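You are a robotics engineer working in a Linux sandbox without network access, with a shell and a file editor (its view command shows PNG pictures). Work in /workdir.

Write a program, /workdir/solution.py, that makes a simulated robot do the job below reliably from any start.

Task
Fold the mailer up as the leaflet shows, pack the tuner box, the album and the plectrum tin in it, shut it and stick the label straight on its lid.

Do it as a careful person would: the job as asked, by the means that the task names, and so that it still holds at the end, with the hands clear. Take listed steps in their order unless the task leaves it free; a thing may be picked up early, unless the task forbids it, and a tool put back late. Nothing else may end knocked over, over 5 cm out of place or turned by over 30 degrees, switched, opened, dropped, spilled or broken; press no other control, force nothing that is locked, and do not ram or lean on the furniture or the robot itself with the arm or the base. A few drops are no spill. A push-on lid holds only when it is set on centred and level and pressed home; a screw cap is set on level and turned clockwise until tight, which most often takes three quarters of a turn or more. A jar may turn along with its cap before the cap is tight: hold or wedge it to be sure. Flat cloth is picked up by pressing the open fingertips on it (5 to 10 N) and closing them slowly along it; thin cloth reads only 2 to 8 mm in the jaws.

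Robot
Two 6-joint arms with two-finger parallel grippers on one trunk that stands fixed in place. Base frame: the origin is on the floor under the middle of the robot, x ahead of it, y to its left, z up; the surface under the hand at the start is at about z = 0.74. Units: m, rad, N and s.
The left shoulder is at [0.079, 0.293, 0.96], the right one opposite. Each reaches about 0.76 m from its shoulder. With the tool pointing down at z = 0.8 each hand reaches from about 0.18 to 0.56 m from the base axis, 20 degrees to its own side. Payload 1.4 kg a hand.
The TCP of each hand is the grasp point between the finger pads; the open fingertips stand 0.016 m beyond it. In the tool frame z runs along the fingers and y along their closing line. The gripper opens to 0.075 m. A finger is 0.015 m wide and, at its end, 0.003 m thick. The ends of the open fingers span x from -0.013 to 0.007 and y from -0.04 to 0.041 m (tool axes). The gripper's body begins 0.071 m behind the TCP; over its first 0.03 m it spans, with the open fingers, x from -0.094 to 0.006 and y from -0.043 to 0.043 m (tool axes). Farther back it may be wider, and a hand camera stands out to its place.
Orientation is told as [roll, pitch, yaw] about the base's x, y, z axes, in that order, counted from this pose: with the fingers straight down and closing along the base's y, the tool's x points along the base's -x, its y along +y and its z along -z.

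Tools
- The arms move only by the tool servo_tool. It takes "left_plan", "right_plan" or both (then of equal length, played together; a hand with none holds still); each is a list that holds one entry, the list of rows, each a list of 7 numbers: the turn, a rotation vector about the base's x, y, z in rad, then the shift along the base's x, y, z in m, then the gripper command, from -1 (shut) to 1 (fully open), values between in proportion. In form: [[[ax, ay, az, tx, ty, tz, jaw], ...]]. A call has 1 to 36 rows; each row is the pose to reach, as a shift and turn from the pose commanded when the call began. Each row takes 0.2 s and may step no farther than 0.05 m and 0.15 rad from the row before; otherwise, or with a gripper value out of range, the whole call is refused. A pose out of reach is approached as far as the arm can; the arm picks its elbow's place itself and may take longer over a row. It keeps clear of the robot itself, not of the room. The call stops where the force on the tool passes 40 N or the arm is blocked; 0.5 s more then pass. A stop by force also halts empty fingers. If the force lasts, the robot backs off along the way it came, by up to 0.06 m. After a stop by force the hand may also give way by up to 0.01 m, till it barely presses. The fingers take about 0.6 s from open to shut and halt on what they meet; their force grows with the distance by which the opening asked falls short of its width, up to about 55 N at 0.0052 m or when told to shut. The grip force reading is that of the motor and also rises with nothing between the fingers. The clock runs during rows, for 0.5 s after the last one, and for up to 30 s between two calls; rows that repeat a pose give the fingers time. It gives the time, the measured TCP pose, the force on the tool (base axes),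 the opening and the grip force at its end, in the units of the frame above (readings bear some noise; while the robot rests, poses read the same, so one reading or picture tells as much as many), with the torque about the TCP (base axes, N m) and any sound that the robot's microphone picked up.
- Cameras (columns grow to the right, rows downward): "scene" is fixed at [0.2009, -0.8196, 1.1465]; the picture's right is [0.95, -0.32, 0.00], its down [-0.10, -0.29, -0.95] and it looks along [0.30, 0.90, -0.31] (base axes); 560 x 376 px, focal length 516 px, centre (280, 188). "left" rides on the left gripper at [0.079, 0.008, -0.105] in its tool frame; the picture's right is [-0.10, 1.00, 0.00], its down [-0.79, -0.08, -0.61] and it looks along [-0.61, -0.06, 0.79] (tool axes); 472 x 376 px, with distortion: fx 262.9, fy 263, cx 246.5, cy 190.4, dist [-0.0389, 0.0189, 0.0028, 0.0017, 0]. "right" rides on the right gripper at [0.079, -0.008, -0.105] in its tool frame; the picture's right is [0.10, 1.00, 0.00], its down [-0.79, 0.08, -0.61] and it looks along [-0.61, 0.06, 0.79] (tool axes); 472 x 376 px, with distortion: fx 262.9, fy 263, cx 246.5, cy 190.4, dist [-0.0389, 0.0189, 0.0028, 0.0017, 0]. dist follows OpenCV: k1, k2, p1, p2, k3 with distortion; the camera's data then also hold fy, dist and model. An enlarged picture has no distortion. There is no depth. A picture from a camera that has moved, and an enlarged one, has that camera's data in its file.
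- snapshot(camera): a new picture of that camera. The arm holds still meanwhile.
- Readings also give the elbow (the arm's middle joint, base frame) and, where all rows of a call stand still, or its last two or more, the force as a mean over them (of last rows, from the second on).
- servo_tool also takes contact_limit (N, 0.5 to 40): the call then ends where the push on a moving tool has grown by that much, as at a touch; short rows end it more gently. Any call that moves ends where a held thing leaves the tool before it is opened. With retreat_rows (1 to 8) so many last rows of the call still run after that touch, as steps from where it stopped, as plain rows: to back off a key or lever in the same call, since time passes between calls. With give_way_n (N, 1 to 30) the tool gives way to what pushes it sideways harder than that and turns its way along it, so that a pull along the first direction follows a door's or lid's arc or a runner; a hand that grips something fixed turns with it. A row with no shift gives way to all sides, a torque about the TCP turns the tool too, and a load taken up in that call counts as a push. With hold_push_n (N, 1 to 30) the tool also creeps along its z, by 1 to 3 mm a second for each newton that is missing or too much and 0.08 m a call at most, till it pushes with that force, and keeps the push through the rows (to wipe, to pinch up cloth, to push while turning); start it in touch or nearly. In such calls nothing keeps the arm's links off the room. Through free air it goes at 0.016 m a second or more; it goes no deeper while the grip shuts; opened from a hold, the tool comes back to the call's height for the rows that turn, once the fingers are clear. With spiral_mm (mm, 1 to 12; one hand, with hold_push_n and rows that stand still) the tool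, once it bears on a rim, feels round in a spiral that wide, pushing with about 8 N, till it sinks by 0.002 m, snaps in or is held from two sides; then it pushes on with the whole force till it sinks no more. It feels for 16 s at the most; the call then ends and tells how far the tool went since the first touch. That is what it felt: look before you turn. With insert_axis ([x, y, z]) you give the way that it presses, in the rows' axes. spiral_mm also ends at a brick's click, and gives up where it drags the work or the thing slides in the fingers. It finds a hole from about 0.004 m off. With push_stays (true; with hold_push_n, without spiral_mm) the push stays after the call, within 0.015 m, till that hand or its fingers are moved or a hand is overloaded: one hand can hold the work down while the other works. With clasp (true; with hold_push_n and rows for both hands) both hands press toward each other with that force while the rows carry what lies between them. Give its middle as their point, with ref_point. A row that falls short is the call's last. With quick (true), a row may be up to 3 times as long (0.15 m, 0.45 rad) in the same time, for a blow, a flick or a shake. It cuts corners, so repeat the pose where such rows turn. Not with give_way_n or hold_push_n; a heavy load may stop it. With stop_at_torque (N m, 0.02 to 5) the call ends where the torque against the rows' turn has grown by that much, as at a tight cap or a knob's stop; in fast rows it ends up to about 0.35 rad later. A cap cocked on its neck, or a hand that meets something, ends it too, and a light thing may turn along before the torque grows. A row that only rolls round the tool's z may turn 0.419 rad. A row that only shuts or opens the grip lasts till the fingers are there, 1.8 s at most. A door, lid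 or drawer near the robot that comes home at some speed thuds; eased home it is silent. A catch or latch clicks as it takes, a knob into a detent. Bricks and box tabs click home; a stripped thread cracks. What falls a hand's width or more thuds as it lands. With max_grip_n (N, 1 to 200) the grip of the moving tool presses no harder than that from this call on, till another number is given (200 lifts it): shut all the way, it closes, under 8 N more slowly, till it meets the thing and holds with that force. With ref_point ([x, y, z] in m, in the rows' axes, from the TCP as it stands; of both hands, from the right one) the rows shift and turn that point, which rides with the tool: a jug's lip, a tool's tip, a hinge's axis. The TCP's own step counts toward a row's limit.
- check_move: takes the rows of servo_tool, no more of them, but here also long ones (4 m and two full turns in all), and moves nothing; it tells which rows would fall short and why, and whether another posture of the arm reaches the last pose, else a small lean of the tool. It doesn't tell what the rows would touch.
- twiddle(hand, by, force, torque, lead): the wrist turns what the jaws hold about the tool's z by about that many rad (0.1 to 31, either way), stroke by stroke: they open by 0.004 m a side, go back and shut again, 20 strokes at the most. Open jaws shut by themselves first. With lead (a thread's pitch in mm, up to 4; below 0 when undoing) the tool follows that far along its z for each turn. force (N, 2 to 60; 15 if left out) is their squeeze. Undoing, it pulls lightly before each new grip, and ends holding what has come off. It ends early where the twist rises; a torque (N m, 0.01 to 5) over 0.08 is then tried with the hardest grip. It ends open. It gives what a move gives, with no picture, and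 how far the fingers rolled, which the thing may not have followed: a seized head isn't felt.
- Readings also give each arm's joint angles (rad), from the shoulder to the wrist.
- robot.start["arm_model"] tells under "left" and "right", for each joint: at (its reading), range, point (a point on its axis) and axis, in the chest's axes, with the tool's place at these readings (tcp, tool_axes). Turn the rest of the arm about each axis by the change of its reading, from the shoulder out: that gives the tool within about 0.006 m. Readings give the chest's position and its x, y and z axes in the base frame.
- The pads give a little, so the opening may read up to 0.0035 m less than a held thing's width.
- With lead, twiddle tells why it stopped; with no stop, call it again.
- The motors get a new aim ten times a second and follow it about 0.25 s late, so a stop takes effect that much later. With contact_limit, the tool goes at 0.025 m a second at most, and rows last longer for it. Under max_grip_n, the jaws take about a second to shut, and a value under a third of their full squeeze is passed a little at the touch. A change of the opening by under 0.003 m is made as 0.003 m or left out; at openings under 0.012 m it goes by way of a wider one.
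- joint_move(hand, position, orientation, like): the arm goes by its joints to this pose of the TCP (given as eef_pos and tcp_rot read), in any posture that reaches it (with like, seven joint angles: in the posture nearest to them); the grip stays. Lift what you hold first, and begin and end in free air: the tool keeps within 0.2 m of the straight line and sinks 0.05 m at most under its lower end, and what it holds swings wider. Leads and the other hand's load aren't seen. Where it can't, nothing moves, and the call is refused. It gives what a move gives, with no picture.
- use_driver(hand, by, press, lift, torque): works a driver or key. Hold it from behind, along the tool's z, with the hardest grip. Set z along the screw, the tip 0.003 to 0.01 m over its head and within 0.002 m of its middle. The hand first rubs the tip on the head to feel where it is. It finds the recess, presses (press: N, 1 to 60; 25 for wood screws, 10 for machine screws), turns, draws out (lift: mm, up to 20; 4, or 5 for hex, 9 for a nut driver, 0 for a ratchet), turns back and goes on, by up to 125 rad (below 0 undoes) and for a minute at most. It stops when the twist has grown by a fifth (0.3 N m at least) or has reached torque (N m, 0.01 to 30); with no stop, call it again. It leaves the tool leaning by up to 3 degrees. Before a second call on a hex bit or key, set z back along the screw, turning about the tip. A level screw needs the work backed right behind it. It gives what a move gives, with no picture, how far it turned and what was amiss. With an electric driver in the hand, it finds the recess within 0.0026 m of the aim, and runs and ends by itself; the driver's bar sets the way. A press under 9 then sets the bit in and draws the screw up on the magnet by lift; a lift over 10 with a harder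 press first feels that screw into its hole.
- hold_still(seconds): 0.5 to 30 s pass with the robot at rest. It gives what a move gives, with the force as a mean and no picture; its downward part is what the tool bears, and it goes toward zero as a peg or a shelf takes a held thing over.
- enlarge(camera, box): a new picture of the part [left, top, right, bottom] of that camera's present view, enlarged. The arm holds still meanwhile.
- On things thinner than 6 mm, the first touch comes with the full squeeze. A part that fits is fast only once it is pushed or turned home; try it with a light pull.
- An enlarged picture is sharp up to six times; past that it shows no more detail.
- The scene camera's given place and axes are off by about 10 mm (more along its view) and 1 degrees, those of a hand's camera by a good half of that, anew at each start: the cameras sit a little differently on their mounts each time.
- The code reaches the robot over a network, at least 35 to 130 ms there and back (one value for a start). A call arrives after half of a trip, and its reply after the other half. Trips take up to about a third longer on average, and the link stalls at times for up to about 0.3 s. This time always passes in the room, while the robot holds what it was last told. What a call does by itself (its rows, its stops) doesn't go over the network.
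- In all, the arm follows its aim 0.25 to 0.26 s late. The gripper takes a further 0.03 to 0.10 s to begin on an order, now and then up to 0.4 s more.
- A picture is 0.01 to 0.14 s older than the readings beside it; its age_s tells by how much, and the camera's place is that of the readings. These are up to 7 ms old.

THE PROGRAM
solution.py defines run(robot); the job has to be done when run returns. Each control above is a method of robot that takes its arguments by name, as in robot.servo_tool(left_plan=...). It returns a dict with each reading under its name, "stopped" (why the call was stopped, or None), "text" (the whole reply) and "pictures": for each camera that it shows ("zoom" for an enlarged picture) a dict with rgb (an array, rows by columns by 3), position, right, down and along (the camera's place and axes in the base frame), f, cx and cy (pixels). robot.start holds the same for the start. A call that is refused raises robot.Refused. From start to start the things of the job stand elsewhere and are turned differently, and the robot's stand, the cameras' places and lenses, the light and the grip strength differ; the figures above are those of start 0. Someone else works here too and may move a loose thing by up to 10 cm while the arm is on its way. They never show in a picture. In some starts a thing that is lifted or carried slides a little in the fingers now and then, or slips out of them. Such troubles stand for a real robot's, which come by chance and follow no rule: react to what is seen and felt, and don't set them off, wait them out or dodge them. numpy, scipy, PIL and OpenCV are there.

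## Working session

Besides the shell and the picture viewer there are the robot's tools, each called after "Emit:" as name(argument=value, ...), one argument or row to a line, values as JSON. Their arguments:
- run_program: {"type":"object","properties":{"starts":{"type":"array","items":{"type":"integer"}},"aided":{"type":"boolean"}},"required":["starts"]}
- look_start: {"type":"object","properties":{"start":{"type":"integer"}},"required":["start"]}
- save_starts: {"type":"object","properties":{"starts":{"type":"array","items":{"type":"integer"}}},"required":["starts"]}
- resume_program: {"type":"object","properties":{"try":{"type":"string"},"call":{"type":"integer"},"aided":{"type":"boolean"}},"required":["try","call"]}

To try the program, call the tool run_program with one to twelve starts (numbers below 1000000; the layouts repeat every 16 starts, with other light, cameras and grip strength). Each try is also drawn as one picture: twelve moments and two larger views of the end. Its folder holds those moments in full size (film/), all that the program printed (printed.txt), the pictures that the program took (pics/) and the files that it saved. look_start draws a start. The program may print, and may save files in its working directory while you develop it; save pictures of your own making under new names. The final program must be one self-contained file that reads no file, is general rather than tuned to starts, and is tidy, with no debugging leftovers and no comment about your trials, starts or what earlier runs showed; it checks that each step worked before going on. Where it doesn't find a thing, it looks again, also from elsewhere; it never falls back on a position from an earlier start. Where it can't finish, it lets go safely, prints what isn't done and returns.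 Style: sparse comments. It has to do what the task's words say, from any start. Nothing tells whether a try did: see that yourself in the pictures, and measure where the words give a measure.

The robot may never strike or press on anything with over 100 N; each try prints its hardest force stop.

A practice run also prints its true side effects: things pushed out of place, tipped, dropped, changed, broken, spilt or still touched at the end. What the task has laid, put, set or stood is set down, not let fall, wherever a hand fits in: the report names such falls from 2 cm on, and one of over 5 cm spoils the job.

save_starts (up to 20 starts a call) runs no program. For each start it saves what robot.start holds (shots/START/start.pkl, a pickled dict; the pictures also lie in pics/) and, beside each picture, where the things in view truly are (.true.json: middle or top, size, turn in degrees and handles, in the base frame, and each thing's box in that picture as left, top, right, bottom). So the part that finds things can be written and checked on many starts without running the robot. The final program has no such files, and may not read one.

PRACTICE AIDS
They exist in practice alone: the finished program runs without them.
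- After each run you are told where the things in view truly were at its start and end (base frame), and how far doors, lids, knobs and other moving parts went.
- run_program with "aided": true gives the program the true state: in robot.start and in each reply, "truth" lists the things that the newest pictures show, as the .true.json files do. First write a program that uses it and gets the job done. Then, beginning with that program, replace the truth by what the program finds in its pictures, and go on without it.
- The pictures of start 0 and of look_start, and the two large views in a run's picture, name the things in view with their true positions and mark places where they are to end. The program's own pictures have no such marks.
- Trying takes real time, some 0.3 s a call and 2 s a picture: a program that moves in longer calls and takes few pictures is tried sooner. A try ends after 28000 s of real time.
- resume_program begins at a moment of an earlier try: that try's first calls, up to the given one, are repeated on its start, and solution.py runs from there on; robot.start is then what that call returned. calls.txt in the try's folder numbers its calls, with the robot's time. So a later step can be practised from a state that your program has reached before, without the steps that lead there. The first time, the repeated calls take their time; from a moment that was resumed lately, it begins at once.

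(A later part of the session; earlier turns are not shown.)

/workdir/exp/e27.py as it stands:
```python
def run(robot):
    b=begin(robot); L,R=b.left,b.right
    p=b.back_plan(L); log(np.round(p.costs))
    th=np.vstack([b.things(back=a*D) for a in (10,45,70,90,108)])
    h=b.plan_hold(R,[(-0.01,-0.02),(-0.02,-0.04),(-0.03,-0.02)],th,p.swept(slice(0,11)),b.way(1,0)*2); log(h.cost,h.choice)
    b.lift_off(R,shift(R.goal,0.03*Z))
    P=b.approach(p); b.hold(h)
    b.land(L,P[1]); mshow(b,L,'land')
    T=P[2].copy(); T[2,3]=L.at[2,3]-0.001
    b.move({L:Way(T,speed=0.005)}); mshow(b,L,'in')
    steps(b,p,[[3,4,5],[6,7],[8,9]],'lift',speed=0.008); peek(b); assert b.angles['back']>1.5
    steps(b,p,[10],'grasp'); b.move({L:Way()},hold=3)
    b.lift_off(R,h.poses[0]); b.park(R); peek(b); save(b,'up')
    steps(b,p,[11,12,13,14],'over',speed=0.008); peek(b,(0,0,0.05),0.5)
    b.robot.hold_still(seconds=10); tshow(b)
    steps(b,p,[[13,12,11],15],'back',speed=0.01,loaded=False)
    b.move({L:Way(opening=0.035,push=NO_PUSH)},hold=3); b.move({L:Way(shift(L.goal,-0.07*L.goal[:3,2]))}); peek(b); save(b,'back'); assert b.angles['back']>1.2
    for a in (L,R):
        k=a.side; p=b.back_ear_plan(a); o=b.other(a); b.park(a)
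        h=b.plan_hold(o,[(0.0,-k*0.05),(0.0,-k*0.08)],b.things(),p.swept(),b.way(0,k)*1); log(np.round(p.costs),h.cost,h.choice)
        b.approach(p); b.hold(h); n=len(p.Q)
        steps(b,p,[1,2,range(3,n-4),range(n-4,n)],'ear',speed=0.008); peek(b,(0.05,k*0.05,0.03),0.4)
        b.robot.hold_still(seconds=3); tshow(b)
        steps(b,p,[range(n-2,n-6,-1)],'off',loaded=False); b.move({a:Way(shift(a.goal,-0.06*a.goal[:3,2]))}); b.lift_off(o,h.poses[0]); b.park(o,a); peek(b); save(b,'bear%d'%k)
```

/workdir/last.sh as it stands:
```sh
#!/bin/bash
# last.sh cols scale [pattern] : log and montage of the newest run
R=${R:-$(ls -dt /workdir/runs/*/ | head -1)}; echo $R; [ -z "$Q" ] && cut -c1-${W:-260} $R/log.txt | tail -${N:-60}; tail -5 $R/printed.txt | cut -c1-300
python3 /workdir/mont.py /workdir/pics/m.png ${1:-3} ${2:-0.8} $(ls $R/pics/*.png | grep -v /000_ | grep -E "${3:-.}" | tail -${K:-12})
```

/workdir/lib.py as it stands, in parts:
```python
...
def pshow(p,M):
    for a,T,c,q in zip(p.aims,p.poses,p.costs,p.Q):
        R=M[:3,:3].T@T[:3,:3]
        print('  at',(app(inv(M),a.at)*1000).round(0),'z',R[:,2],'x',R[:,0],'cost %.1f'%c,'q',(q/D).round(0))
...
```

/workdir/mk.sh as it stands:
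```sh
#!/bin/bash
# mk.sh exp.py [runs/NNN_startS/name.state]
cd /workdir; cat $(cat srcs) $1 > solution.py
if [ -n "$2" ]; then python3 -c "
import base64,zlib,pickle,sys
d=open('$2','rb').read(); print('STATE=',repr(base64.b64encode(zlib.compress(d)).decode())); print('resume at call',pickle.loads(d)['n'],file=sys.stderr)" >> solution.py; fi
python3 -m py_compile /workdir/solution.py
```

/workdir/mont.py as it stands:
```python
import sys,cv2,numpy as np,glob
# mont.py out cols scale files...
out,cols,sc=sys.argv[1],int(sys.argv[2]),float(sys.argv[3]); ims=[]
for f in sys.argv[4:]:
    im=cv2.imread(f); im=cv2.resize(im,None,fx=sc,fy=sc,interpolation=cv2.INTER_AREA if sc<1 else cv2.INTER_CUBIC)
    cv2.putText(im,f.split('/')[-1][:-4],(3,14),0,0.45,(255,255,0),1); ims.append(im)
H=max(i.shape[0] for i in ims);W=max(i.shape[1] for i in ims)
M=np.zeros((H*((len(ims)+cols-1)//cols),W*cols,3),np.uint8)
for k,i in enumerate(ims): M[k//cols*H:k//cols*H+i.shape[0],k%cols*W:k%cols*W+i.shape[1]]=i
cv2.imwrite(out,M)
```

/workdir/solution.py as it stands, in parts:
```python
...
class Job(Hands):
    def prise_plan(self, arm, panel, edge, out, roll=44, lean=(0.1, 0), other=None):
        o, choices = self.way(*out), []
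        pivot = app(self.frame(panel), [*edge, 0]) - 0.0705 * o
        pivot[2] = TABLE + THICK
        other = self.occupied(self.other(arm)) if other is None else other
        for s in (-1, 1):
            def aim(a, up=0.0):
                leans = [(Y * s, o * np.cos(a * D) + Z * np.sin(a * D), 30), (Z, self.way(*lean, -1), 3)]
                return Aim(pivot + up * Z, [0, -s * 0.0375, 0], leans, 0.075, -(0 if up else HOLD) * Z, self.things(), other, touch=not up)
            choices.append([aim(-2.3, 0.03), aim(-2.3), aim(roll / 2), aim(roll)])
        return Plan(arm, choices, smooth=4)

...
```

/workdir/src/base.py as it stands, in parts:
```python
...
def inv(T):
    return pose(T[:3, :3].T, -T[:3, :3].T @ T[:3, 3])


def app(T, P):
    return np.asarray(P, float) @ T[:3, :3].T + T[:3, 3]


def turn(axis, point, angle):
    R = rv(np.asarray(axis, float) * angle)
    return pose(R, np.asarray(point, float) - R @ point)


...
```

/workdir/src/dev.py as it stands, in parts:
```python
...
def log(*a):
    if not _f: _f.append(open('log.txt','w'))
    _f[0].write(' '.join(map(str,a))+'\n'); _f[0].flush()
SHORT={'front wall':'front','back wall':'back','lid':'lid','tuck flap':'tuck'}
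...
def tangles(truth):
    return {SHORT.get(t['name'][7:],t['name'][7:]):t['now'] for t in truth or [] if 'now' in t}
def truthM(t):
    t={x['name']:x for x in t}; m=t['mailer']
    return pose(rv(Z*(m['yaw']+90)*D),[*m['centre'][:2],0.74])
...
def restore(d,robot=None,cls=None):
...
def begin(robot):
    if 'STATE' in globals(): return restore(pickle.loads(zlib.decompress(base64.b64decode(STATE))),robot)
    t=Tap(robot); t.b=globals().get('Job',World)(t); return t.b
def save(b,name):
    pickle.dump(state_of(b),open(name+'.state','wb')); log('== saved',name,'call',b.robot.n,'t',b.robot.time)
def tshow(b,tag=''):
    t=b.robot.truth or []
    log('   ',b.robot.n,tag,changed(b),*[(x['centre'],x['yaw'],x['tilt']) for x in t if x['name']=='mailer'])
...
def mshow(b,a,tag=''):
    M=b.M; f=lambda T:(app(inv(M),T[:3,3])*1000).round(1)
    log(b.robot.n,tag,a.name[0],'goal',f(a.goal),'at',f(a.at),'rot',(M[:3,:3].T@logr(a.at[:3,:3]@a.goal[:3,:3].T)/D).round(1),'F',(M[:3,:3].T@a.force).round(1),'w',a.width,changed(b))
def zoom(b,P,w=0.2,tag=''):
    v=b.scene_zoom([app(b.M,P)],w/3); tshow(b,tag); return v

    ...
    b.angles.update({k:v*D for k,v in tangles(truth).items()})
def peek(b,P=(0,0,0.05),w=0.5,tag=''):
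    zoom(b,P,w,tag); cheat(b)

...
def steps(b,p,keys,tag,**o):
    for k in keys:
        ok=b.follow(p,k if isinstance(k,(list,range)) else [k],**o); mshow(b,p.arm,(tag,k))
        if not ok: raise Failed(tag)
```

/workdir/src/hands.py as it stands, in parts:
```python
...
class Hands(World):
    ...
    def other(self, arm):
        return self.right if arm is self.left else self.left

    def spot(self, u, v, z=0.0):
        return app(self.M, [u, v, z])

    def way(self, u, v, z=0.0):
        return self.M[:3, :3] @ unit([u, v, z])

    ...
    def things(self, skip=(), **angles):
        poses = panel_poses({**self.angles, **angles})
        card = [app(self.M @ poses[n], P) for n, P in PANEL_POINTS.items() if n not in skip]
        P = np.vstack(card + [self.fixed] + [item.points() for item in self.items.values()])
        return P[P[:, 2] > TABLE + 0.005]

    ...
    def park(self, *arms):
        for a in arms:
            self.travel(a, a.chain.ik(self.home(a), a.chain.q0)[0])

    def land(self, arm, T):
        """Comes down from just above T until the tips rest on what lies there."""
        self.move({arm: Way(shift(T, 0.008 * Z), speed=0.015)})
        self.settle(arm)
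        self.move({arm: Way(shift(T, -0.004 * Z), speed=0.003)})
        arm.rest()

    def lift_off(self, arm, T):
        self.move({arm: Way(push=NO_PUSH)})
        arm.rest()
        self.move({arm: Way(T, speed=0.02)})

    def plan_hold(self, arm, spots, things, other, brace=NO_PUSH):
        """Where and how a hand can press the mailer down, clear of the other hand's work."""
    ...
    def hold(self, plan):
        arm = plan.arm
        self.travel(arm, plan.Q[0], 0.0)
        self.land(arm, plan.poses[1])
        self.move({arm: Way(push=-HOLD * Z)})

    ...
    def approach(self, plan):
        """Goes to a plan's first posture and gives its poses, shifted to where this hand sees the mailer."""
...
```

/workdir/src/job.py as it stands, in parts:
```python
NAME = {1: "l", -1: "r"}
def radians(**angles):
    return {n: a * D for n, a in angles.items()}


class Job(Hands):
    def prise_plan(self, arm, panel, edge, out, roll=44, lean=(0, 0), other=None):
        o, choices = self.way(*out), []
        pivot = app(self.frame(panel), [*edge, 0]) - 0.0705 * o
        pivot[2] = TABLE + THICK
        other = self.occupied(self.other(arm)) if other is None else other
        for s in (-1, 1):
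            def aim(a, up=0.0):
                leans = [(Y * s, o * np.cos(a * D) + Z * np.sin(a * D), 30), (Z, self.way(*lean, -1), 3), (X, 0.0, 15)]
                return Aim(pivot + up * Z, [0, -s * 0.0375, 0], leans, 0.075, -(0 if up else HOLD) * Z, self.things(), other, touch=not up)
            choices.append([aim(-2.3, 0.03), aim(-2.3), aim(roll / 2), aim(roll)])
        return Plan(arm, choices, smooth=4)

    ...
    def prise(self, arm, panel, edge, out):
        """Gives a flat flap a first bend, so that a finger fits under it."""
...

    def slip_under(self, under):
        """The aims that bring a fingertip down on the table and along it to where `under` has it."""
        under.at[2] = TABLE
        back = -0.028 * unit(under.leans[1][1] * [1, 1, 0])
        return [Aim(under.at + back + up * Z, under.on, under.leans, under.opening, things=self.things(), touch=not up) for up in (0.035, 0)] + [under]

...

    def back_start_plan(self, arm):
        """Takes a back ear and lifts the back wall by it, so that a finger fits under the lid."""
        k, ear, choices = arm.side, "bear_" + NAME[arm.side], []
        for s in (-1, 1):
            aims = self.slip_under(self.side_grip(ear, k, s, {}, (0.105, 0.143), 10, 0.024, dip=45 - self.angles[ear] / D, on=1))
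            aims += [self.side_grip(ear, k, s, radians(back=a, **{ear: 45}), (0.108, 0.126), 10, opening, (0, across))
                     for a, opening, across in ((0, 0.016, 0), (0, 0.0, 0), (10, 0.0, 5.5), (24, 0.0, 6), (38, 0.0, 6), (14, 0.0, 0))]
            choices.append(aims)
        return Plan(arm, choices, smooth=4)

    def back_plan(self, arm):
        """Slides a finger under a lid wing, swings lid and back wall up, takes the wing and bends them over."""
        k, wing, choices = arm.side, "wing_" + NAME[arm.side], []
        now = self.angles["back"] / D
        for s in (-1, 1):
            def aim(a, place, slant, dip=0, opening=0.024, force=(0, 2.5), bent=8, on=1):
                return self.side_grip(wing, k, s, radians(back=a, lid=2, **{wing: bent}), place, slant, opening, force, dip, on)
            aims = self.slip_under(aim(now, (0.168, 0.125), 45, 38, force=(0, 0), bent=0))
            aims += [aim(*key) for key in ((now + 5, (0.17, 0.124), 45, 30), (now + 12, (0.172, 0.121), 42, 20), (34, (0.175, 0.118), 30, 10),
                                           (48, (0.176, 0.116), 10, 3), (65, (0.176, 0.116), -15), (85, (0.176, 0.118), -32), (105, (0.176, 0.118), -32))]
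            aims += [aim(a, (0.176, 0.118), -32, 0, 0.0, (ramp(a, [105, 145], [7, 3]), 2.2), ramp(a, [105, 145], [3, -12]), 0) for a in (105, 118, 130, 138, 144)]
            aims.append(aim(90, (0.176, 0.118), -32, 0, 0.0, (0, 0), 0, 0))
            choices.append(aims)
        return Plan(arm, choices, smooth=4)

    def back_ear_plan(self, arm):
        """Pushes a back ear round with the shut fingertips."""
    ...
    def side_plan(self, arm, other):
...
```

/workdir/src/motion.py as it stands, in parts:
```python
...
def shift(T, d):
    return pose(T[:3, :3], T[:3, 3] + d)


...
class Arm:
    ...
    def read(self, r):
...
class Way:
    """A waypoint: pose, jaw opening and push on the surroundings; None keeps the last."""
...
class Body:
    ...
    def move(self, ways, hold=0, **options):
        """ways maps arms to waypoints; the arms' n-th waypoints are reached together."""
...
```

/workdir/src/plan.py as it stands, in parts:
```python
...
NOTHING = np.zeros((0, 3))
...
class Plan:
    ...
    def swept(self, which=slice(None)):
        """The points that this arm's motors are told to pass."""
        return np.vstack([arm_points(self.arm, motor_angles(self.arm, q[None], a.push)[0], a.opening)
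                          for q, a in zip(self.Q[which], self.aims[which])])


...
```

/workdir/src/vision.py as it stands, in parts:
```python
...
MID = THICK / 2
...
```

```bash
cd /workdir && python3 - <<'E'
s=open('src/job.py').read()
a=s.index("    def back_start_plan"); b=s.index("    def back_plan")
s=s[:a]+s[b:]
a=s.index("            aims = self.slip_under(aim(now"); b=s.index("            aims += [aim(a, (0.176, 0.118), -32, 0, 0.0,")
s=s[:a]+'''            aims = self.slip_under(aim(0, (0.178, 0.127), 32, 36, 0.045, (0, 0), 0))
            aims += [aim(*key) for key in ((14, (0.178, 0.124), 32, 28, 0.04), (23, (0.178, 0.121), 30, 18), (35, (0.177, 0.118), 22, 10),
                                           (48, (0.176, 0.116), 5, 3), (65, (0.176, 0.116), -18), (85, (0.176, 0.118), -32), (105, (0.176, 0.118), -32))]
'''+s[b:]
s=s.replace('''        now = self.angles["back"] / D
        for s in (-1, 1):
            def aim(a, place''','''        for s in (-1, 1):
            def aim(a, place''')
s=s.replace("radians(back=a, lid=2,","radians(back=a, lid=min(a, 2),")
s=s.replace(", (X, 0.0, 15)]","]").replace("roll=44, lean=(0, 0)","roll=44, lean=(0.1, 0)")
open('src/job.py','w').write(s)
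s=open('exp/e27.py').read()
a=s.index("    b.lift_off(R,shift"); b=s.index("    steps(b,p,[[3,4,5]")
s=s[:a]+'''    b.move({R:Way(shift(R.goal,0.05*R.goal[:3,2]),speed=0.015)}); b.move({R:Way(opening=0.0)},hold=3)
    P=b.approach(p); b.land(L,P[1]); mshow(b,L,'land')
    down=R.goal; up=turn(b.way(1,0),down[:3,3],1.5*D)@turn(b.way(0,1),b.spot(0.316,0),7*D)@down
    b.move({R:Way(up,speed=0.01)}); mshow(b,R,'up')
    T=P[2].copy(); T[2,3]=L.at[2,3]-0.001
    b.move({L:Way(T,speed=0.005)}); mshow(b,L,'in'); zoom(b,(0.08,0.05,0.03),0.5)
    b.move({R:Way(down,speed=0.01)}); b.move({R:Way(opening=0.02)},hold=2); b.move({R:Way(shift(down,-0.05*down[:3,2]))}); b.hold(h); peek(b); save(b,'under')
'''+s[b:]
s=s.replace("for a in (10,45,70,90,108)","for a in (10,45,70,90,104)").replace("assert b.angles['back']>1.2","assert tangles(b.robot.truth).get('back',0)>70 or b.robot.hold_still(seconds=0.5) and tangles(b.robot.truth).get('back',0)>70")
open('exp/e28.py','w').write(s)
s=open('src/dev.py').read()
s=s.replace("def peek(b,P=(0,0,0.05),w=0.5,tag=''):","def peek(b,P=(0.02,0,0.07),w=0.75,tag=''):")
open('src/dev.py','w').write(s)
E
cat > t1.py <<'E'
from lib import *
b=restore(pickle.load(open('runs/035_start3/fears.state','rb'))); L,R=b.left,b.right
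p=b.back_plan(L); pshow(p,b.M)
E
python3 t1.py; ./mk.sh exp/e28.py runs/035_start3/fears.state
```

```text
  at [163. 151.  35.] z [ 0.5  -0.64 -0.58] x [-0.81 -0.59 -0.05] cost 0.3 q [  5.  43. 111. -16.  51.  51.]
  at [163. 151.  -0.] z [ 0.52 -0.61 -0.6 ] x [-0.79 -0.6  -0.08] cost 0.9 q [  6.  48. 112. -22.  54.  51.]
  at [178. 127.  -0.] z [ 0.53 -0.6  -0.59] x [-0.79 -0.6  -0.1 ] cost 1.9 q [ 10.  50. 108. -23.  56.  53.]
  at [176. 125.  23.] z [ 0.5  -0.74 -0.45] x [-0.87 -0.44 -0.25] cost 0.6 q [  7.  50. 110. -29.  44.  43.]
  at [170. 122.  43.] z [ 0.39 -0.87 -0.3 ] x [-0.89 -0.27 -0.37] cost 2.7 q [  5.  53. 106. -32.  29.  33.]
  at [157. 118.  65.] z [ 0.24 -0.95 -0.2 ] x [-0.82 -0.09 -0.57] cost 3.3 q [  4.  52. 104. -25.  18.  15.]
  at [138. 116.  84.] z [ 0.14 -0.98 -0.15] x [-0.65  0.03 -0.76] cost 2.7 q [  4.  47. 105. -13.  12.  -9.]
  at [110. 116. 102.] z [ 0.11 -0.97 -0.2 ] x [-0.41  0.14 -0.9 ] cost 2.8 q [  5.  37. 113.  -0.  14. -36.]
  at [ 73. 118. 111.] z [ 0.14 -0.93 -0.34] x [-0.1   0.33 -0.94] cost 2.4 q [  8.  23. 127.   1.  23. -56.]
  at [ 35. 118. 106.] z [ 0.23 -0.86 -0.46] x [ 0.18  0.5  -0.85] cost 0.9 q [ 12.  10. 144. -11.  35. -66.]
  at [ 36. 118. 107.] z [ 0.21 -0.85 -0.48] x [ 0.23  0.52 -0.82] cost 0.3 q [ 12.  12. 140.  -5.  35. -71.]
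  at [ 14. 118.  98.] z [ 0.24 -0.85 -0.47] x [ 0.44  0.53 -0.73] cost 0.0 q [ 13.   9. 150. -16.  36. -81.]
  at [ -3. 118.  86.] z [ 0.25 -0.85 -0.46] x [ 0.61  0.5  -0.61] cost 3.6 q [ 14.  10. 158. -27.  36. -91.]
  at [-14. 118.  76.] z [ 0.24 -0.86 -0.45] x [ 0.72  0.47 -0.52] cost 10.7 q [  14.   13.  162.  -34.   35. -100.]
  at [-21. 118.  68.] z [ 0.2  -0.87 -0.45] x [ 0.78  0.42 -0.46] cost 20.1 q [  13.   16.  161.  -33.   33. -108.]
  at [ 65. 118. 111.] z [ 0.06 -0.86 -0.51] x [ 0.05  0.51 -0.86] cost 2.8 q [ 10.  23. 117.  23.  32. -76.]resume at call 122
```

Emit:
resume_program(
  try="035_start3",
  call=122,
  aided=true,
)

```text
start 3: the program crashed; ended at 262 s after 29 calls; force stops 0; side effects: ml box is still touched; picture: runs/040_start3/film.png
truly, at the start (base frame, m): mailer middle [0.364, -0.008, 0.741], turned -90.0 degrees; tuner box middle [0.432, 0.293, 0.749], turned 22.0 degrees; mailer inside top [0.368, -0.008, 0.743], turned -90.0 degrees; album middle [0.573, 0.24, 0.748], turned 86.0 degrees; plectrum tin middle [0.256, 0.31, 0.748], turned -111.0 degrees; label middle [0.484, -0.266, 0.815], turned -97.0 degrees; mailer front wall middle [0.266, -0.007, 0.741], turned to 0.0 degrees (shut 90.0, open 0.0); mailer right front ear middle [0.266, -0.142, 0.741], turned to -0.0 degrees (shut 90.0, open 0.0); mailer left inner wall middle [0.365, 0.201, 0.741], turned to 0.0 degrees (shut 90.0, open 0.0); mailer right outer wall middle [0.362, -0.148, 0.741], turned to 0.0 degrees (shut 90.0, open 0.0); mailer left wall top middle [0.365, 0.167, 0.741], turned to 0.0 degrees (shut 90.0, open 0.0); mailer right wall top middle [0.362, -0.183, 0.741], turned to 0.0 degrees (shut 90.0, open 0.0); mailer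 left outer wall middle [0.365, 0.132, 0.741], turned to 0.0 degrees (shut 90.0, open 0.0); mailer left front ear middle [0.268, 0.128, 0.741], turned to -0.0 degrees (shut 90.0, open 0.0); mailer right inner wall middle [0.362, -0.217, 0.741], turned to 0.0 degrees (shut 90.0, open 0.0); mailer back wall middle [0.462, -0.009, 0.741], turned to -0.0 degrees (shut 90.0, open 0.0)
truly, at the end (base frame, m): mailer middle [0.346, -0.014, 0.741], turned -95.0 degrees; tuner box middle [0.432, 0.293, 0.749], turned 22.0 degrees; mailer inside top [0.349, -0.014, 0.743], turned -95.0 degrees; album middle [0.573, 0.24, 0.748], turned 86.0 degrees; plectrum tin middle [0.256, 0.31, 0.748], turned -111.0 degrees; label middle [0.484, -0.266, 0.815], turned -97.0 degrees; mailer front wall middle [0.276, -0.007, 0.773], turned to 83.9 degrees (shut 90.0, open 0.0); mailer left front ear middle [0.316, 0.096, 0.775], turned to 87.2 degrees (shut 90.0, open 0.0); mailer right front ear middle [0.296, -0.115, 0.775], turned to 88.3 degrees (shut 90.0, open 0.0); mailer left outer wall middle [0.359, 0.126, 0.742], turned to 0.2 degrees (shut 90.0, open 0.0); mailer back wall middle [0.443, -0.023, 0.742], turned to 0.5 degrees (shut 90.0, open 0.0); mailer left wall top middle [0.362, 0.16, 0.742], turned to -0.0 degrees (shut 90.0, open 0.0); mailer right outer wall middle [0.333, -0.153, 0.742], turned to 0.5 degrees (shut 90.0, open 0.0); mailer left inner wall middle [0.365, 0.194, 0.742], turned to -0.0 degrees (shut 90.0, open 0.0); mailer left back ear middle [0.454, 0.111, 0.742], turned to 0.8 degrees (shut 90.0, open 0.0); mailer right back ear middle [0.429, -0.157, 0.742], turned to 0.6 degrees (shut 90.0, open 0.0)
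truly, parts that move: mailer front wall turns from 90 (shut) to 0 (open) degrees: 0 at the start, 0 to 83.9 on the way, 83.9 at the end; mailer right front ear turns from 90 (shut) to 0 (open) degrees: -0 at the start, -0 to 96.5 on the way, 88.3 at the end; mailer left inner wall turns from 90 (shut) to 0 (open) degrees: 0 at the start, 0 to 0 on the way, -0 at the end; mailer right outer wall turns from 90 (shut) to 0 (open) degrees: 0 at the start, 0 to 0.8 on the way, 0.5 at the end; mailer left wall top turns from 90 (shut) to 0 (open) degrees: 0 at the start, 0 to 0 on the way, -0 at the end; mailer right wall top turns from 90 (shut) to 0 (open) degrees: 0 at the start, 0 to 0.1 on the way, 0.1 at the end; mailer left outer wall turns from 90 (shut) to 0 (open) degrees: 0 at the start, 0 to 0.5 on the way, 0.2 at the end; mailer left front ear turns from 90 (shut) to 0 (open) degrees: -0 at the start, -0 to 87.3 on the way, 87.2 at the end
Traceback (most recent call last):
  File "solution.py", line 1335, in run
    steps(b,p,[[3,4,5],[6,7],[8,9]],'lift',speed=0.008); peek(b); assert b.angles['back']>1.5
                                                                         ^^^^^^^^^^^^^^^^^^^^
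AssertionError
```

```bash
cd /workdir && N=90 W=230 K=9 ./last.sh 3 0.8 zoom | grep -v travel
```

```text
/workdir/runs/040_start3/
[ 0.  1.  2.  1.  3.  3.  3.  3.  2.  1.  0.  0.  4. 11. 20.  3.]
3.5443088680942254 0
   sight left 0.73 [-9.   5.3  3.2]
133 land l goal [162.1 143.6  18.7] at [162.1 143.6  18.7] rot [ 0.2 -0.9 -0.2] F [-2.3 -0.4  1.8] w 0.045 {'fear_r': 96.4, 'front': 83.0}
134 up r goal [ -14.7 -100.6   80.1] at [ -13.7 -101.9   78. ] rot [-0.7 -0.5  0.3] F [-1.5 -0.9  0.1] w 0.0022 {'fear_r': 95.5, 'front': 80.9}
135 in l goal [175.3 119.7  17.7] at [175.1 121.6  17.9] rot [-0.   0.1  0.7] F [-2.  0.  2.] w 0.045 {}
    136  {} ([0.351, -0.011, 0.78], -93.0, 8)
    147  {'wing_l': 3.9, 'front': 83.9, 'fear_r': 88.3, 'back': 1.8, 'fear_l': 87.2} ([0.345, -0.013, 0.741], -95.0, 0)
== saved under call 147 t 253.8
148 ('lift', [3, 4, 5]) l goal [140.3 124.   77.4] at [133.8 120.5  82.5] rot [-1.7  1.2 -1.5] F [ 0.6 -0.8 -2.1] w 0.0241 {'wing_l': 8.9, 'back': 0.5}
149 ('lift', [6, 7]) l goal [ 88.7 121.9 109.8] at [ 77.8 117.7 111.1] rot [-1.9  3.6 -0.6] F [ 1.6  0.4 -1.2] w 0.0241 {}
150 ('lift', [8, 9]) l goal [ 13.1 123.6 106.4] at [ -7.6 122.   97.6] rot [-0.8  5.3 -0.2] F [1.7 1.1 0.2] w 0.0241 {}
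    151  {} ([0.346, -0.014, 0.741], -95.0, 0)
  File "solution.py", line 1335, in run
    steps(b,p,[[3,4,5],[6,7],[8,9]],'lift',speed=0.008); peek(b); assert b.angles['back']>1.5
                                                                         ^^^^^^^^^^^^^^^^^^^^
AssertionError
```

View /workdir/pics/m.png

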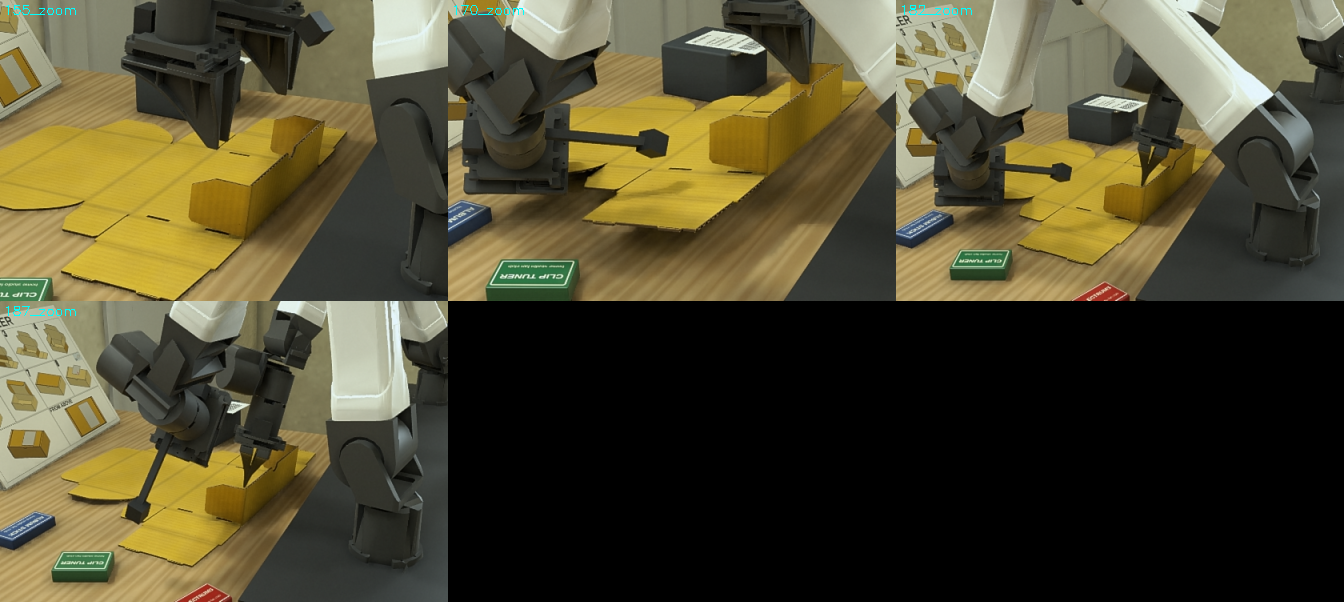

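```bash
cd /workdir && python3 - <<'E'
s=open('src/job.py').read()
a=s.index("            aims = self.slip_under(aim(0"); b=s.index("            aims += [aim(a, (0.176, 0.118), -32, 0, 0.0,")
s=s[:a]+'''            aims = self.slip_under(aim(0, (0.187, 0.107), 30, 36, 0.05, (0, 0), 0), 0.06)
            aims += [aim(*key) for key in ((14, (0.187, 0.106), 30, 28, 0.045), (23, (0.185, 0.105), 28, 18, 0.035), (35, (0.182, 0.105), 20, 10, 0.03),
                                           (48, (0.18, 0.106), 5, 3), (65, (0.178, 0.109), -18), (85, (0.176, 0.113), -32), (105, (0.176, 0.116), -32))]
'''+s[b:]
s=s.replace("def slip_under(self, under):","def slip_under(self, under, length):").replace("back = -0.028 * unit","back = -length * unit")
open('src/job.py','w').write(s)
E
./mk.sh exp/e28.py runs/035_start3/fears.state
```

```text
resume at call 122
```

Emit:
resume_program(
  try="035_start3",
  call=122,
  aided=true,
)

```text
start 3: the program crashed; ended at 298 s after 47 calls; force stops 0; side effects: none; picture: runs/041_start3/film.png
truly, at the start (base frame, m): mailer middle [0.364, -0.008, 0.741], turned -90.0 degrees; tuner box middle [0.432, 0.293, 0.749], turned 22.0 degrees; mailer inside top [0.368, -0.008, 0.743], turned -90.0 degrees; album middle [0.573, 0.24, 0.748], turned 86.0 degrees; plectrum tin middle [0.256, 0.31, 0.748], turned -111.0 degrees; label middle [0.484, -0.266, 0.815], turned -97.0 degrees; mailer front wall middle [0.266, -0.007, 0.741], turned to 0.0 degrees (shut 90.0, open 0.0); mailer right front ear middle [0.266, -0.142, 0.741], turned to -0.0 degrees (shut 90.0, open 0.0); mailer left inner wall middle [0.365, 0.201, 0.741], turned to 0.0 degrees (shut 90.0, open 0.0); mailer right outer wall middle [0.362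, -0.148, 0.741], turned to 0.0 degrees (shut 90.0, open 0.0); mailer left wall top middle [0.365, 0.167, 0.741], turned to 0.0 degrees (shut 90.0, open 0.0); mailer right wall top middle [0.362, -0.183, 0.741], turned to 0.0 degrees (shut 90.0, open 0.0); mailer left outer wall middle [0.365, 0.132, 0.741], turned to 0.0 degrees (shut 90.0, open 0.0); mailer left front ear middle [0.268, 0.128, 0.741], turned to -0.0 degrees (shut 90.0, open 0.0); mailer right inner wall middle [0.362, -0.217, 0.741], turned to 0.0 degrees (shut 90.0, open 0.0); mailer back wall middle [0.462, -0.009, 0.741], turned to -0.0 degrees (shut 90.0, open 0.0)
truly, at the end (base frame, m): mailer middle [0.328, -0.027, 0.741], turned -102.0 degrees; tuner box middle [0.432, 0.293, 0.749], turned 22.0 degrees; mailer inside top [0.332, -0.028, 0.743], turned -102.0 degrees; album middle [0.573, 0.24, 0.748], turned 86.0 degrees; plectrum tin middle [0.256, 0.31, 0.748], turned -111.0 degrees; label middle [0.484, -0.266, 0.815], turned -97.0 degrees; mailer left lid wing middle [0.436, 0.073, 0.87], turned to 7.0 degrees (shut 90.0, open 0.0); mailer right lid wing middle [0.389, -0.163, 0.869], turned to 0.6 degrees (shut 90.0, open 0.0); mailer left back ear middle [0.427, 0.09, 0.771], turned to -1.0 degrees (shut 90.0, open 0.0); mailer left inner wall middle [0.371, 0.177, 0.743], turned to 0.2 degrees (shut 90.0, open 0.0); mailer left wall top middle [0.364, 0.144, 0.742], turned to 0.6 degrees (shut 90.0, open 0.0); mailer left outer wall middle [0.357, 0.11, 0.742], turned to 0.5 degrees (shut 90.0, open 0.0); mailer left front ear middle [0.311, 0.085, 0.775], turned to 87.0 degrees (shut 90.0, open 0.0); mailer right back ear middle [0.371, -0.174, 0.771], turned to -1.1 degrees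 (shut 90.0, open 0.0); mailer lid middle [0.414, -0.045, 0.868], turned to 1.3 degrees (shut 90.0, open 0.0); mailer right inner wall middle [0.285, -0.232, 0.742], turned to 0.2 degrees (shut 90.0, open 0.0)
truly, parts that move: mailer front wall turns from 90 (shut) to 0 (open) degrees: 0 at the start, 0 to 85.2 on the way, 84.3 at the end; mailer right front ear turns from 90 (shut) to 0 (open) degrees: -0 at the start, -0 to 97.1 on the way, 88.1 at the end; mailer left inner wall turns from 90 (shut) to 0 (open) degrees: 0 at the start, 0 to 0.2 on the way, 0.2 at the end; mailer right outer wall turns from 90 (shut) to 0 (open) degrees: 0 at the start, 0 to 1.9 on the way, 0.5 at the end; mailer left wall top turns from 90 (shut) to 0 (open) degrees: 0 at the start, 0 to 0.6 on the way, 0.6 at the end; mailer right wall top turns from 90 (shut) to 0 (open) degrees: 0 at the start, 0 to 0.4 on the way, 0.4 at the end; mailer left outer wall turns from 90 (shut) to 0 (open) degrees: 0 at the start, 0 to 2.1 on the way, 0.5 at the end; mailer left front ear turns from 90 (shut) to 0 (open) degrees: -0 at the start, -0 to 87.3 on the way, 87 at the end
Traceback (most recent call last):
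  File "solution.py", line 1341, in run
    b.move({L:Way(opening=0.035,push=NO_PUSH)},hold=3); b.move({L:Way(shift(L.goal,-0.07*L.goal[:3,2]))}); peek(b); save(b,'back'); assert tangles(b.robot.truth).get('back',0)>70 or b.robot.hold_still(seconds=0.5) and tangles(b.robot.truth).get('back',0)>70
                                                                                                                                           ^^^^^^^^^^^^^^^^^^^^^^^^^^^^^^^^^^^^^^^^^^^^^^^^^^^^^^^^^^^^^^^^^^^^^^^^^^^^^^^^^^^^^^^^^^^^^^^^^^^^^^^^^^^^^^^^^^^^^^
AssertionError
```

```bash
cd /workdir && N=90 W=230 K=9 ./last.sh 3 0.8 zoom | grep -v travel
```

```text
/workdir/runs/041_start3/
[ 0.  1.  1.  1.  2.  3.  0.  2.  3.  1.  0.  0.  4. 11. 20.  3.]
3.5443088680942254 0
   sight left 0.79 [-9.   6.9  3. ]
133 land l goal [155.9 151.4  21.1] at [155.9 151.4  21.1] rot [-0.1 -0.8 -0.4] F [-1.9  0.5  1.4] w 0.05 {'fear_r': 96.5, 'front': 83.0}
134 up r goal [ -14.7 -100.6   80.1] at [ -13.8 -101.8   78.2] rot [-0.7 -0.4  0.4] F [-1.8 -0.9 -1. ] w 0.0022 {'fear_r': 95.5, 'front': 80.9}
135 in l goal [184.4 100.2  20. ] at [183.2 102.   19.4] rot [0.1 0.4 0.7] F [-1.7  0.8  1.8] w 0.05 {'fear_r': 97.1, 'lid': 1.1, 'back': 1.1}
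    136  {} ([0.351, -0.015, 0.78], -95.0, 8)
    147  {'wing_l': 7.0, 'front': 84.5, 'fear_r': 88.3, 'back': 5.4, 'fear_l': 87.2, 'bear_r': 1.2} ([0.348, -0.014, 0.741], -96.0, 0)
== saved under call 147 t 254.2
148 ('lift', [3, 4, 5]) l goal [138.8 115.   81.1] at [136.5 113.4  69.9] rot [0.7 1.7 0.8] F [ 1.7 -1.7 -4.4] w 0.0299 {'wing_l': 22.4, 'back': 32.4, 'lid': 3.6}
149 ('lift', [6, 7]) l goal [ 85.2 119.  111. ] at [ 78.1 117.6 102.5] rot [0.3 2.8 0.5] F [ 4.1  0.2 -3.4] w 0.0241 {'wing_l': 19.2, 'back': 73.3}
150 ('lift', [8, 9]) l goal [  8.  124.  106.2] at [  9.1 127.2 106.7] rot [ 0.2 -0.1  0.6] F [ 3.8  1.  -0.2] w 0.0241 {'wing_l': 37.6, 'back': 100.7, 'lid': 2.4}
    151  {} ([0.349, -0.015, 0.741], -97.0, 0)
152 ('grasp', 10) l goal [ 16.  128.9 109.4] at [ 26.2 140.9 109.2] rot [1. 1. 4.] F [0.4 3.9 9.7] w 0.0029 {'wing_l': 16.8, 'back': 97.0, 'lid': 8.8}
    157  {'wing_l': 8.5, 'lid': 6.9, 'tuck': -1.4, 'back': 102.5} ([0.352, -0.019, 0.741], -96.0, 0)
== saved up call 157 t 274.0
158 ('over', 11) l goal [ -6.4 131.6 100.7] at [ -2.2 140.   99.3] rot [ 1.2 -0.3  2.1] F [1.5 1.7 3.8] w 0.0022 {'wing_l': 1.9, 'lid': 1.1, 'back': 120.0}
159 ('over', 12) l goal [-23.9 130.8  88.9] at [-17.  138.1  87.4] rot [ 1.3 -1.1  1.6] F [-1.4  2.6  7.6] w 0.0022 {'wing_l': -3.4, 'lid': -0.6}
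160 ('over', 13) l goal [-34.2 130.4  79.2] at [-22.8 135.9  81.9] rot [ 0.8 -2.1  1.5] F [0.6 1.2 6.3] w 0.0022 {'wing_l': -5.5, 'bear_l': -1.3, 'lid': 4.3, 'back': 136.0}
161 ('over', 14) l goal [-41.  130.   71.1] at [-27.6 133.4  77.9] rot [ 0.1 -3.   1.1] F [0.7 0.3 5. ] w 0.0022 {'wing_l': -6.6, 'bear_l': -3.6, 'lid': 6.5, 'back': 137.9}
    162  {} ([0.327, -0.03, 0.741], -104.0, 0)
    163  {'bear_l': -6.7, 'back': 138.9} ([0.327, -0.03, 0.741], -105.0, 0)
164 ('back', [13, 12, 11]) l goal [ -3.  146.1 100.7] at [ -2.5 146.1 102.3] rot [-0.2 -0.5 -0. ] F [-0.1 -0.7 -1.1] w 0.0022 {'wing_l': 3.9, 'bear_l': -1.1, 'lid': 4.9, 'back': 115.1}
165 ('back', 15) l goal [ 46.7 154.8 113.9] at [ 49.1 155.2 111.6] rot [ 0.6 -0.6  0.2] F [-2.1 -1.5  0.4] w 0.0022 {'wing_l': 8.6, 'outer_l': 2.1, 'lid': 2.1, 'back': 94.0}
    168  {'wing_l': 7.0, 'outer_l': 0.5, 'bear_r': -1.1} ([0.328, -0.027, 0.741], -102.0, 0)
== saved back call 168 t 296.8
  File "solution.py", line 1341, in run
    b.move({L:Way(opening=0.035,push=NO_PUSH)},hold=3); b.move({L:Way(shift(L.goal,-0.07*L.goal[:3,2]))}); peek(b); save(b,'back'); assert tangles(b.robot.truth).get('back',0)>70 or b.robot.hold_still(seconds=0.5) and tangles(b.robot.truth).get('back',0)>70
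                                                                                                                                           ^^^^^^^^^^^^^^^^^^^^^^^^^^^^^^^^^^^^^^^^^^^^^^^^^^^^^^^^^^^^^^^^^^^^^^^^^^^^^^^^^^^^^^^^^^^^^^^^^^^^^^^^^^^^^^^^^^^^^^
AssertionError
```

View /workdir/pics/m.png

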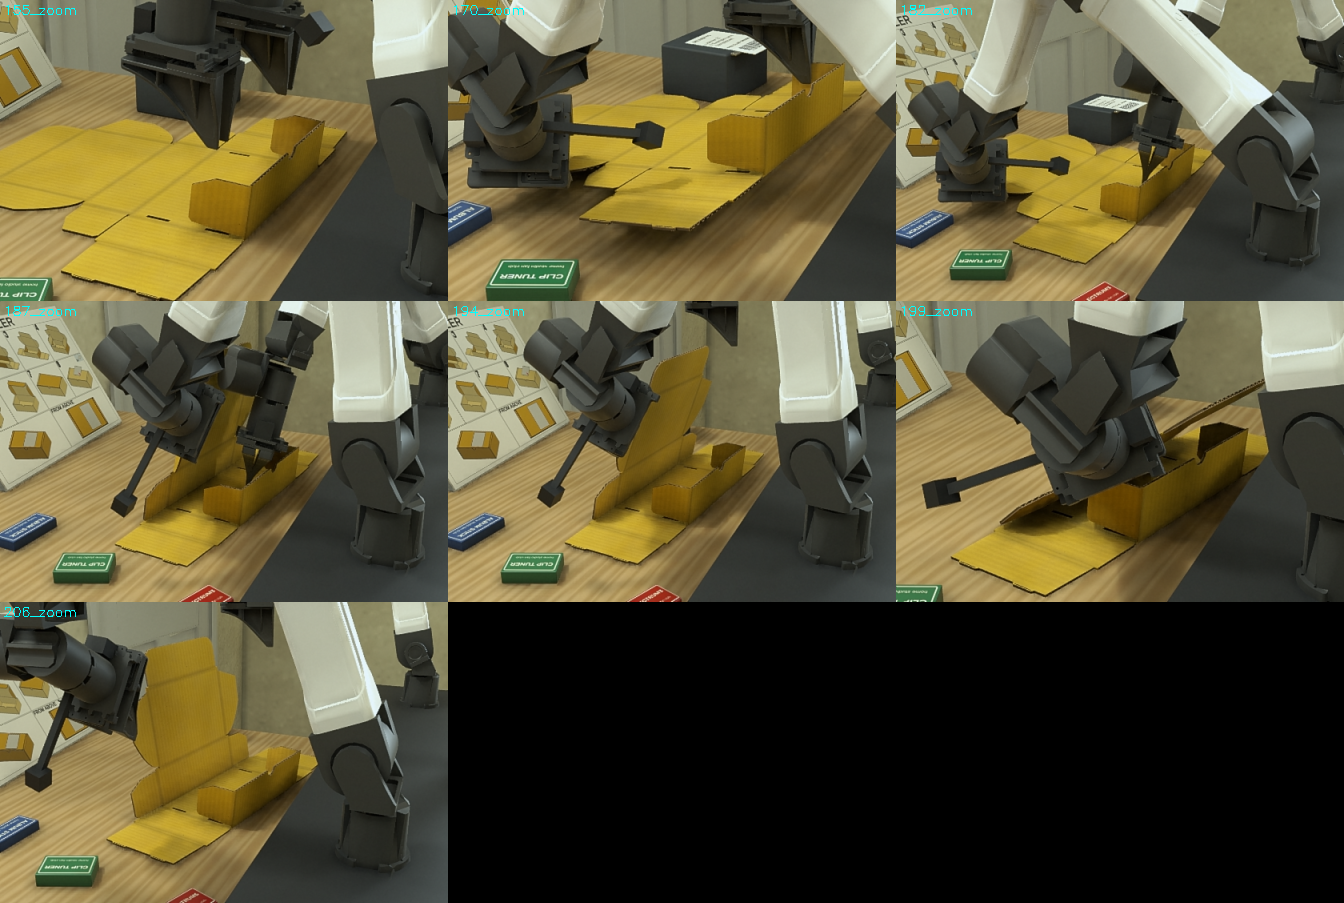

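```bash
cd /workdir
python3 - <<'E'
s=open('src/dev.py').read()
s=s.replace('''    return {SHORT.get(t['name'][7:],t['name'][7:]):t['now'] for t in truth or [] if 'now' in t}''','''    d={SHORT.get(t['name'][7:],t['name'][7:]):t['now'] for t in truth or [] if 'now' in t}; n={t['name']:t for t in truth or []}
    if 'back' not in d and 'lid' in d and 'mailer' in n:
        p=app(inv(truthM(truth)),n['mailer lid']['centre']); d['back']=round(np.arctan2(p[2]-MID,p[0]-0.0665)/D-d['lid']*0.507,1)
    return d''')
open('src/dev.py','w').write(s)
E
cat > exp/e29.py <<'E'
def run(robot):
    b=begin(robot); L,R=b.left,b.right; b.angles['back']=80*D
    b.park(L)
    for a in (L,R):
        k=a.side; p=b.back_ear_plan(a); o=b.other(a)
        h=b.plan_hold(o,[(0.0,-k*0.02),(0.0,-k*0.05),(-0.02,-k*0.03)],b.things(),p.swept(),b.way(0,k)*1); log(np.round(p.costs),h.cost,h.choice)
        b.approach(p); b.hold(h); n=len(p.Q)
        steps(b,p,[1,2,range(3,n-4),range(n-4,n)],'ear',speed=0.008); zoom(b,(0.05,k*0.05,0.03),0.5)
        b.robot.hold_still(seconds=3); tshow(b)
        steps(b,p,[range(n-2,n-6,-1)],'off',loaded=False); b.move({a:Way(shift(a.goal,-0.06*a.goal[:3,2]))}); b.lift_off(o,h.poses[0]); b.park(o,a); peek(b); save(b,'bear%d'%k)
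    for a in (L,R):
        b.prise(a,'inner_'+NAME[a.side],(0.0,a.side*0.24),(0,a.side)); b.park(a); peek(b)
    save(b,'prised')
    a=L; k=1; o=R
    s=b.side_plan(a,NOTHING); h=b.plan_hold(o,[(0.0,-k*0.02),(0.0,-k*0.04),(0.0,-k*0.06)],b.things(),s.swept(),b.way(0,k)*2); log(np.round(s.costs),h.cost,h.choice)
    b.approach(s); b.hold(h); save(b,'held')
    for ks in ([1,2,[3,4],[5,6],[7,8],9],[10,11,12,13],[14,15,16,17],[18,19,20]):
        steps(b,s,ks,'side',speed=0.005); zoom(b,(0,0.08,0.05),0.35)
    save(b,'side')
E
./mk.sh exp/e29.py runs/041_start3/back.state
```

```text
resume at call 168
```

Emit:
resume_program(
  try="041_start3",
  call=168,
  aided=true,
)

```text
start 3: the program crashed; ended at 331 s after 16 calls; force stops 0; side effects: ml box is still touched; ml box left back ear is still touched; picture: runs/042_start3/film.png
truly, at the start (base frame, m): mailer middle [0.364, -0.008, 0.741], turned -90.0 degrees; tuner box middle [0.432, 0.293, 0.749], turned 22.0 degrees; mailer inside top [0.368, -0.008, 0.743], turned -90.0 degrees; album middle [0.573, 0.24, 0.748], turned 86.0 degrees; plectrum tin middle [0.256, 0.31, 0.748], turned -111.0 degrees; label middle [0.484, -0.266, 0.815], turned -97.0 degrees; mailer front wall middle [0.266, -0.007, 0.741], turned to 0.0 degrees (shut 90.0, open 0.0); mailer right front ear middle [0.266, -0.142, 0.741], turned to -0.0 degrees (shut 90.0, open 0.0); mailer left inner wall middle [0.365, 0.201, 0.741], turned to 0.0 degrees (shut 90.0, open 0.0); mailer right outer wall middle [0.362, -0.148, 0.741], turned to 0.0 degrees (shut 90.0, open 0.0); mailer left wall top middle [0.365, 0.167, 0.741], turned to 0.0 degrees (shut 90.0, open 0.0); mailer right wall top middle [0.362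, -0.183, 0.741], turned to 0.0 degrees (shut 90.0, open 0.0); mailer left outer wall middle [0.365, 0.132, 0.741], turned to 0.0 degrees (shut 90.0, open 0.0); mailer left front ear middle [0.268, 0.128, 0.741], turned to -0.0 degrees (shut 90.0, open 0.0); mailer right inner wall middle [0.362, -0.217, 0.741], turned to 0.0 degrees (shut 90.0, open 0.0); mailer back wall middle [0.462, -0.009, 0.741], turned to -0.0 degrees (shut 90.0, open 0.0)
truly, at the end (base frame, m): mailer middle [0.328, -0.027, 0.741], turned -102.0 degrees; tuner box middle [0.432, 0.293, 0.749], turned 22.0 degrees; mailer inside top [0.332, -0.028, 0.743], turned -102.0 degrees; album middle [0.573, 0.24, 0.748], turned 86.0 degrees; plectrum tin middle [0.256, 0.31, 0.748], turned -111.0 degrees; mailer left back ear middle [0.404, 0.044, 0.779], turned to 129.3 degrees (shut 90.0, open 0.0); mailer front wall middle [0.26, -0.013, 0.773], turned to 84.3 degrees (shut 90.0, open 0.0); mailer left front ear middle [0.311, 0.085, 0.775], turned to 87.0 degrees (shut 90.0, open 0.0); mailer left outer wall middle [0.357, 0.11, 0.742], turned to 0.5 degrees (shut 90.0, open 0.0); mailer back wall middle [0.407, -0.044, 0.77], turned to 63.8 degrees (shut 90.0, open 0.0); mailer right front ear middle [0.267, -0.123, 0.775], turned to 88.0 degrees (shut 90.0, open 0.0); mailer left lid wing middle [0.454, 0.056, 0.867], turned to 64.3 degrees (shut 90.0, open 0.0); mailer left wall top middle [0.365, 0.144, 0.742], turned to 0.6 degrees (shut 90.0, open 0.0); mailer right outer wall middle [0.299, -0.164, 0.741], turned to 0.0 degrees (shut 90.0, open 0.0); mailer lid middle [0.449, -0.053, 0.856], turned to -0.7 degrees (shut 90.0, open 0.0); mailer right back ear middle [0.379, -0.176,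 0.768], turned to -1.1 degrees (shut 90.0, open 0.0)
truly, parts that move: mailer front wall turns from 90 (shut) to 0 (open) degrees: 0 at the start, 0 to 85.2 on the way, 84.3 at the end; mailer right front ear turns from 90 (shut) to 0 (open) degrees: -0 at the start, -0 to 97.1 on the way, 88 at the end; mailer left inner wall turns from 90 (shut) to 0 (open) degrees: 0 at the start, 0 to 0.2 on the way, 0.2 at the end; mailer right outer wall turns from 90 (shut) to 0 (open) degrees: 0 at the start, 0 to 1.9 on the way, 0 at the end; mailer left wall top turns from 90 (shut) to 0 (open) degrees: 0 at the start, 0 to 0.6 on the way, 0.6 at the end; mailer right wall top turns from 90 (shut) to 0 (open) degrees: 0 at the start, 0 to 0.4 on the way, 0.4 at the end; mailer left outer wall turns from 90 (shut) to 0 (open) degrees: 0 at the start, 0 to 2.1 on the way, 0.5 at the end; mailer left front ear turns from 90 (shut) to 0 (open) degrees: -0 at the start, -0 to 87.3 on the way, 87 at the end
Traceback (most recent call last):
  File "solution.py", line 1333, in run
    steps(b,p,[1,2,range(3,n-4),range(n-4,n)],'ear',speed=0.008); zoom(b,(0.05,k*0.05,0.03),0.5)
    ~~~~~^^^^^^^^^^^^^^^^^^^^^^^^^^^^^^^^^^^^^^^^^^^^^^^^^^^^^^^
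  File "solution.py", line 1325, in steps
    if not ok: raise Failed(tag)
               ^^^^^^^^^^^^^^^^^
<run_path>.Failed: ear
```

```bash
cd /workdir && N=90 W=230 K=12 ./last.sh 3 0.8 zoom | grep -v travel
```

```text
/workdir/runs/042_start3/
[0. 0. 0. 0. 0. 0. 2. 5. 4. 4. 5.] 3.2284994828743754 0
   sight left 0.54 [-0.   1.8 -3.1]
181 ('ear', 1) l goal [ 92.8 147.4  27.7] at [ 90.8 148.6  28. ] rot [0.1 0.3 0.4] F [-0.5  0.8 -0.2] w 0.0 {'bear_l': -1.0, 'front': 84.3, 'back': 80.0, 'fear_r': 88.0, 'wing_l': 7.0, 'bear_r': -1.1}
182 ('ear', 2) l goal [ 79.  147.7  30.1] at [ 70.4 146.9  25.5] rot [-0.2  1.9  0.1] F [ 5.2  1.1 -1.5] w 0.0 {'bear_l': 11.1, 'fear_l': 87.0}
183 ('ear', range(3, 7)) l goal [ 34.5 123.8  37.9] at [ 25.6 122.7  34.9] rot [-0.5  1.9  0. ] F [ 2.3  2.5 -0.9] w 0.0 {'bear_l': 72.5, 'back': 83.8}
  !! call 184 left hand out of reach, approached as far as the arm can: row 15 (row 15: the arm would meet the other arm; short by 0.005 m and 0.07 rad)
184 ('ear', range(7, 11)) l goal [44.9 81.4 39.8] at [44.9 81.4 39.8] rot [0. 0. 0.] F [-1.9  1.5  1.5] w 0.0 {'bear_l': 129.2, 'back': 63.8, 'wing_l': 64.3}
    ~~~~~^^^^^^^^^^^^^^^^^^^^^^^^^^^^^^^^^^^^^^^^^^^^^^^^^^^^^^^
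  File "solution.py", line 1325, in steps
    if not ok: raise Failed(tag)
               ^^^^^^^^^^^^^^^^^
<run_path>.Failed: ear
```

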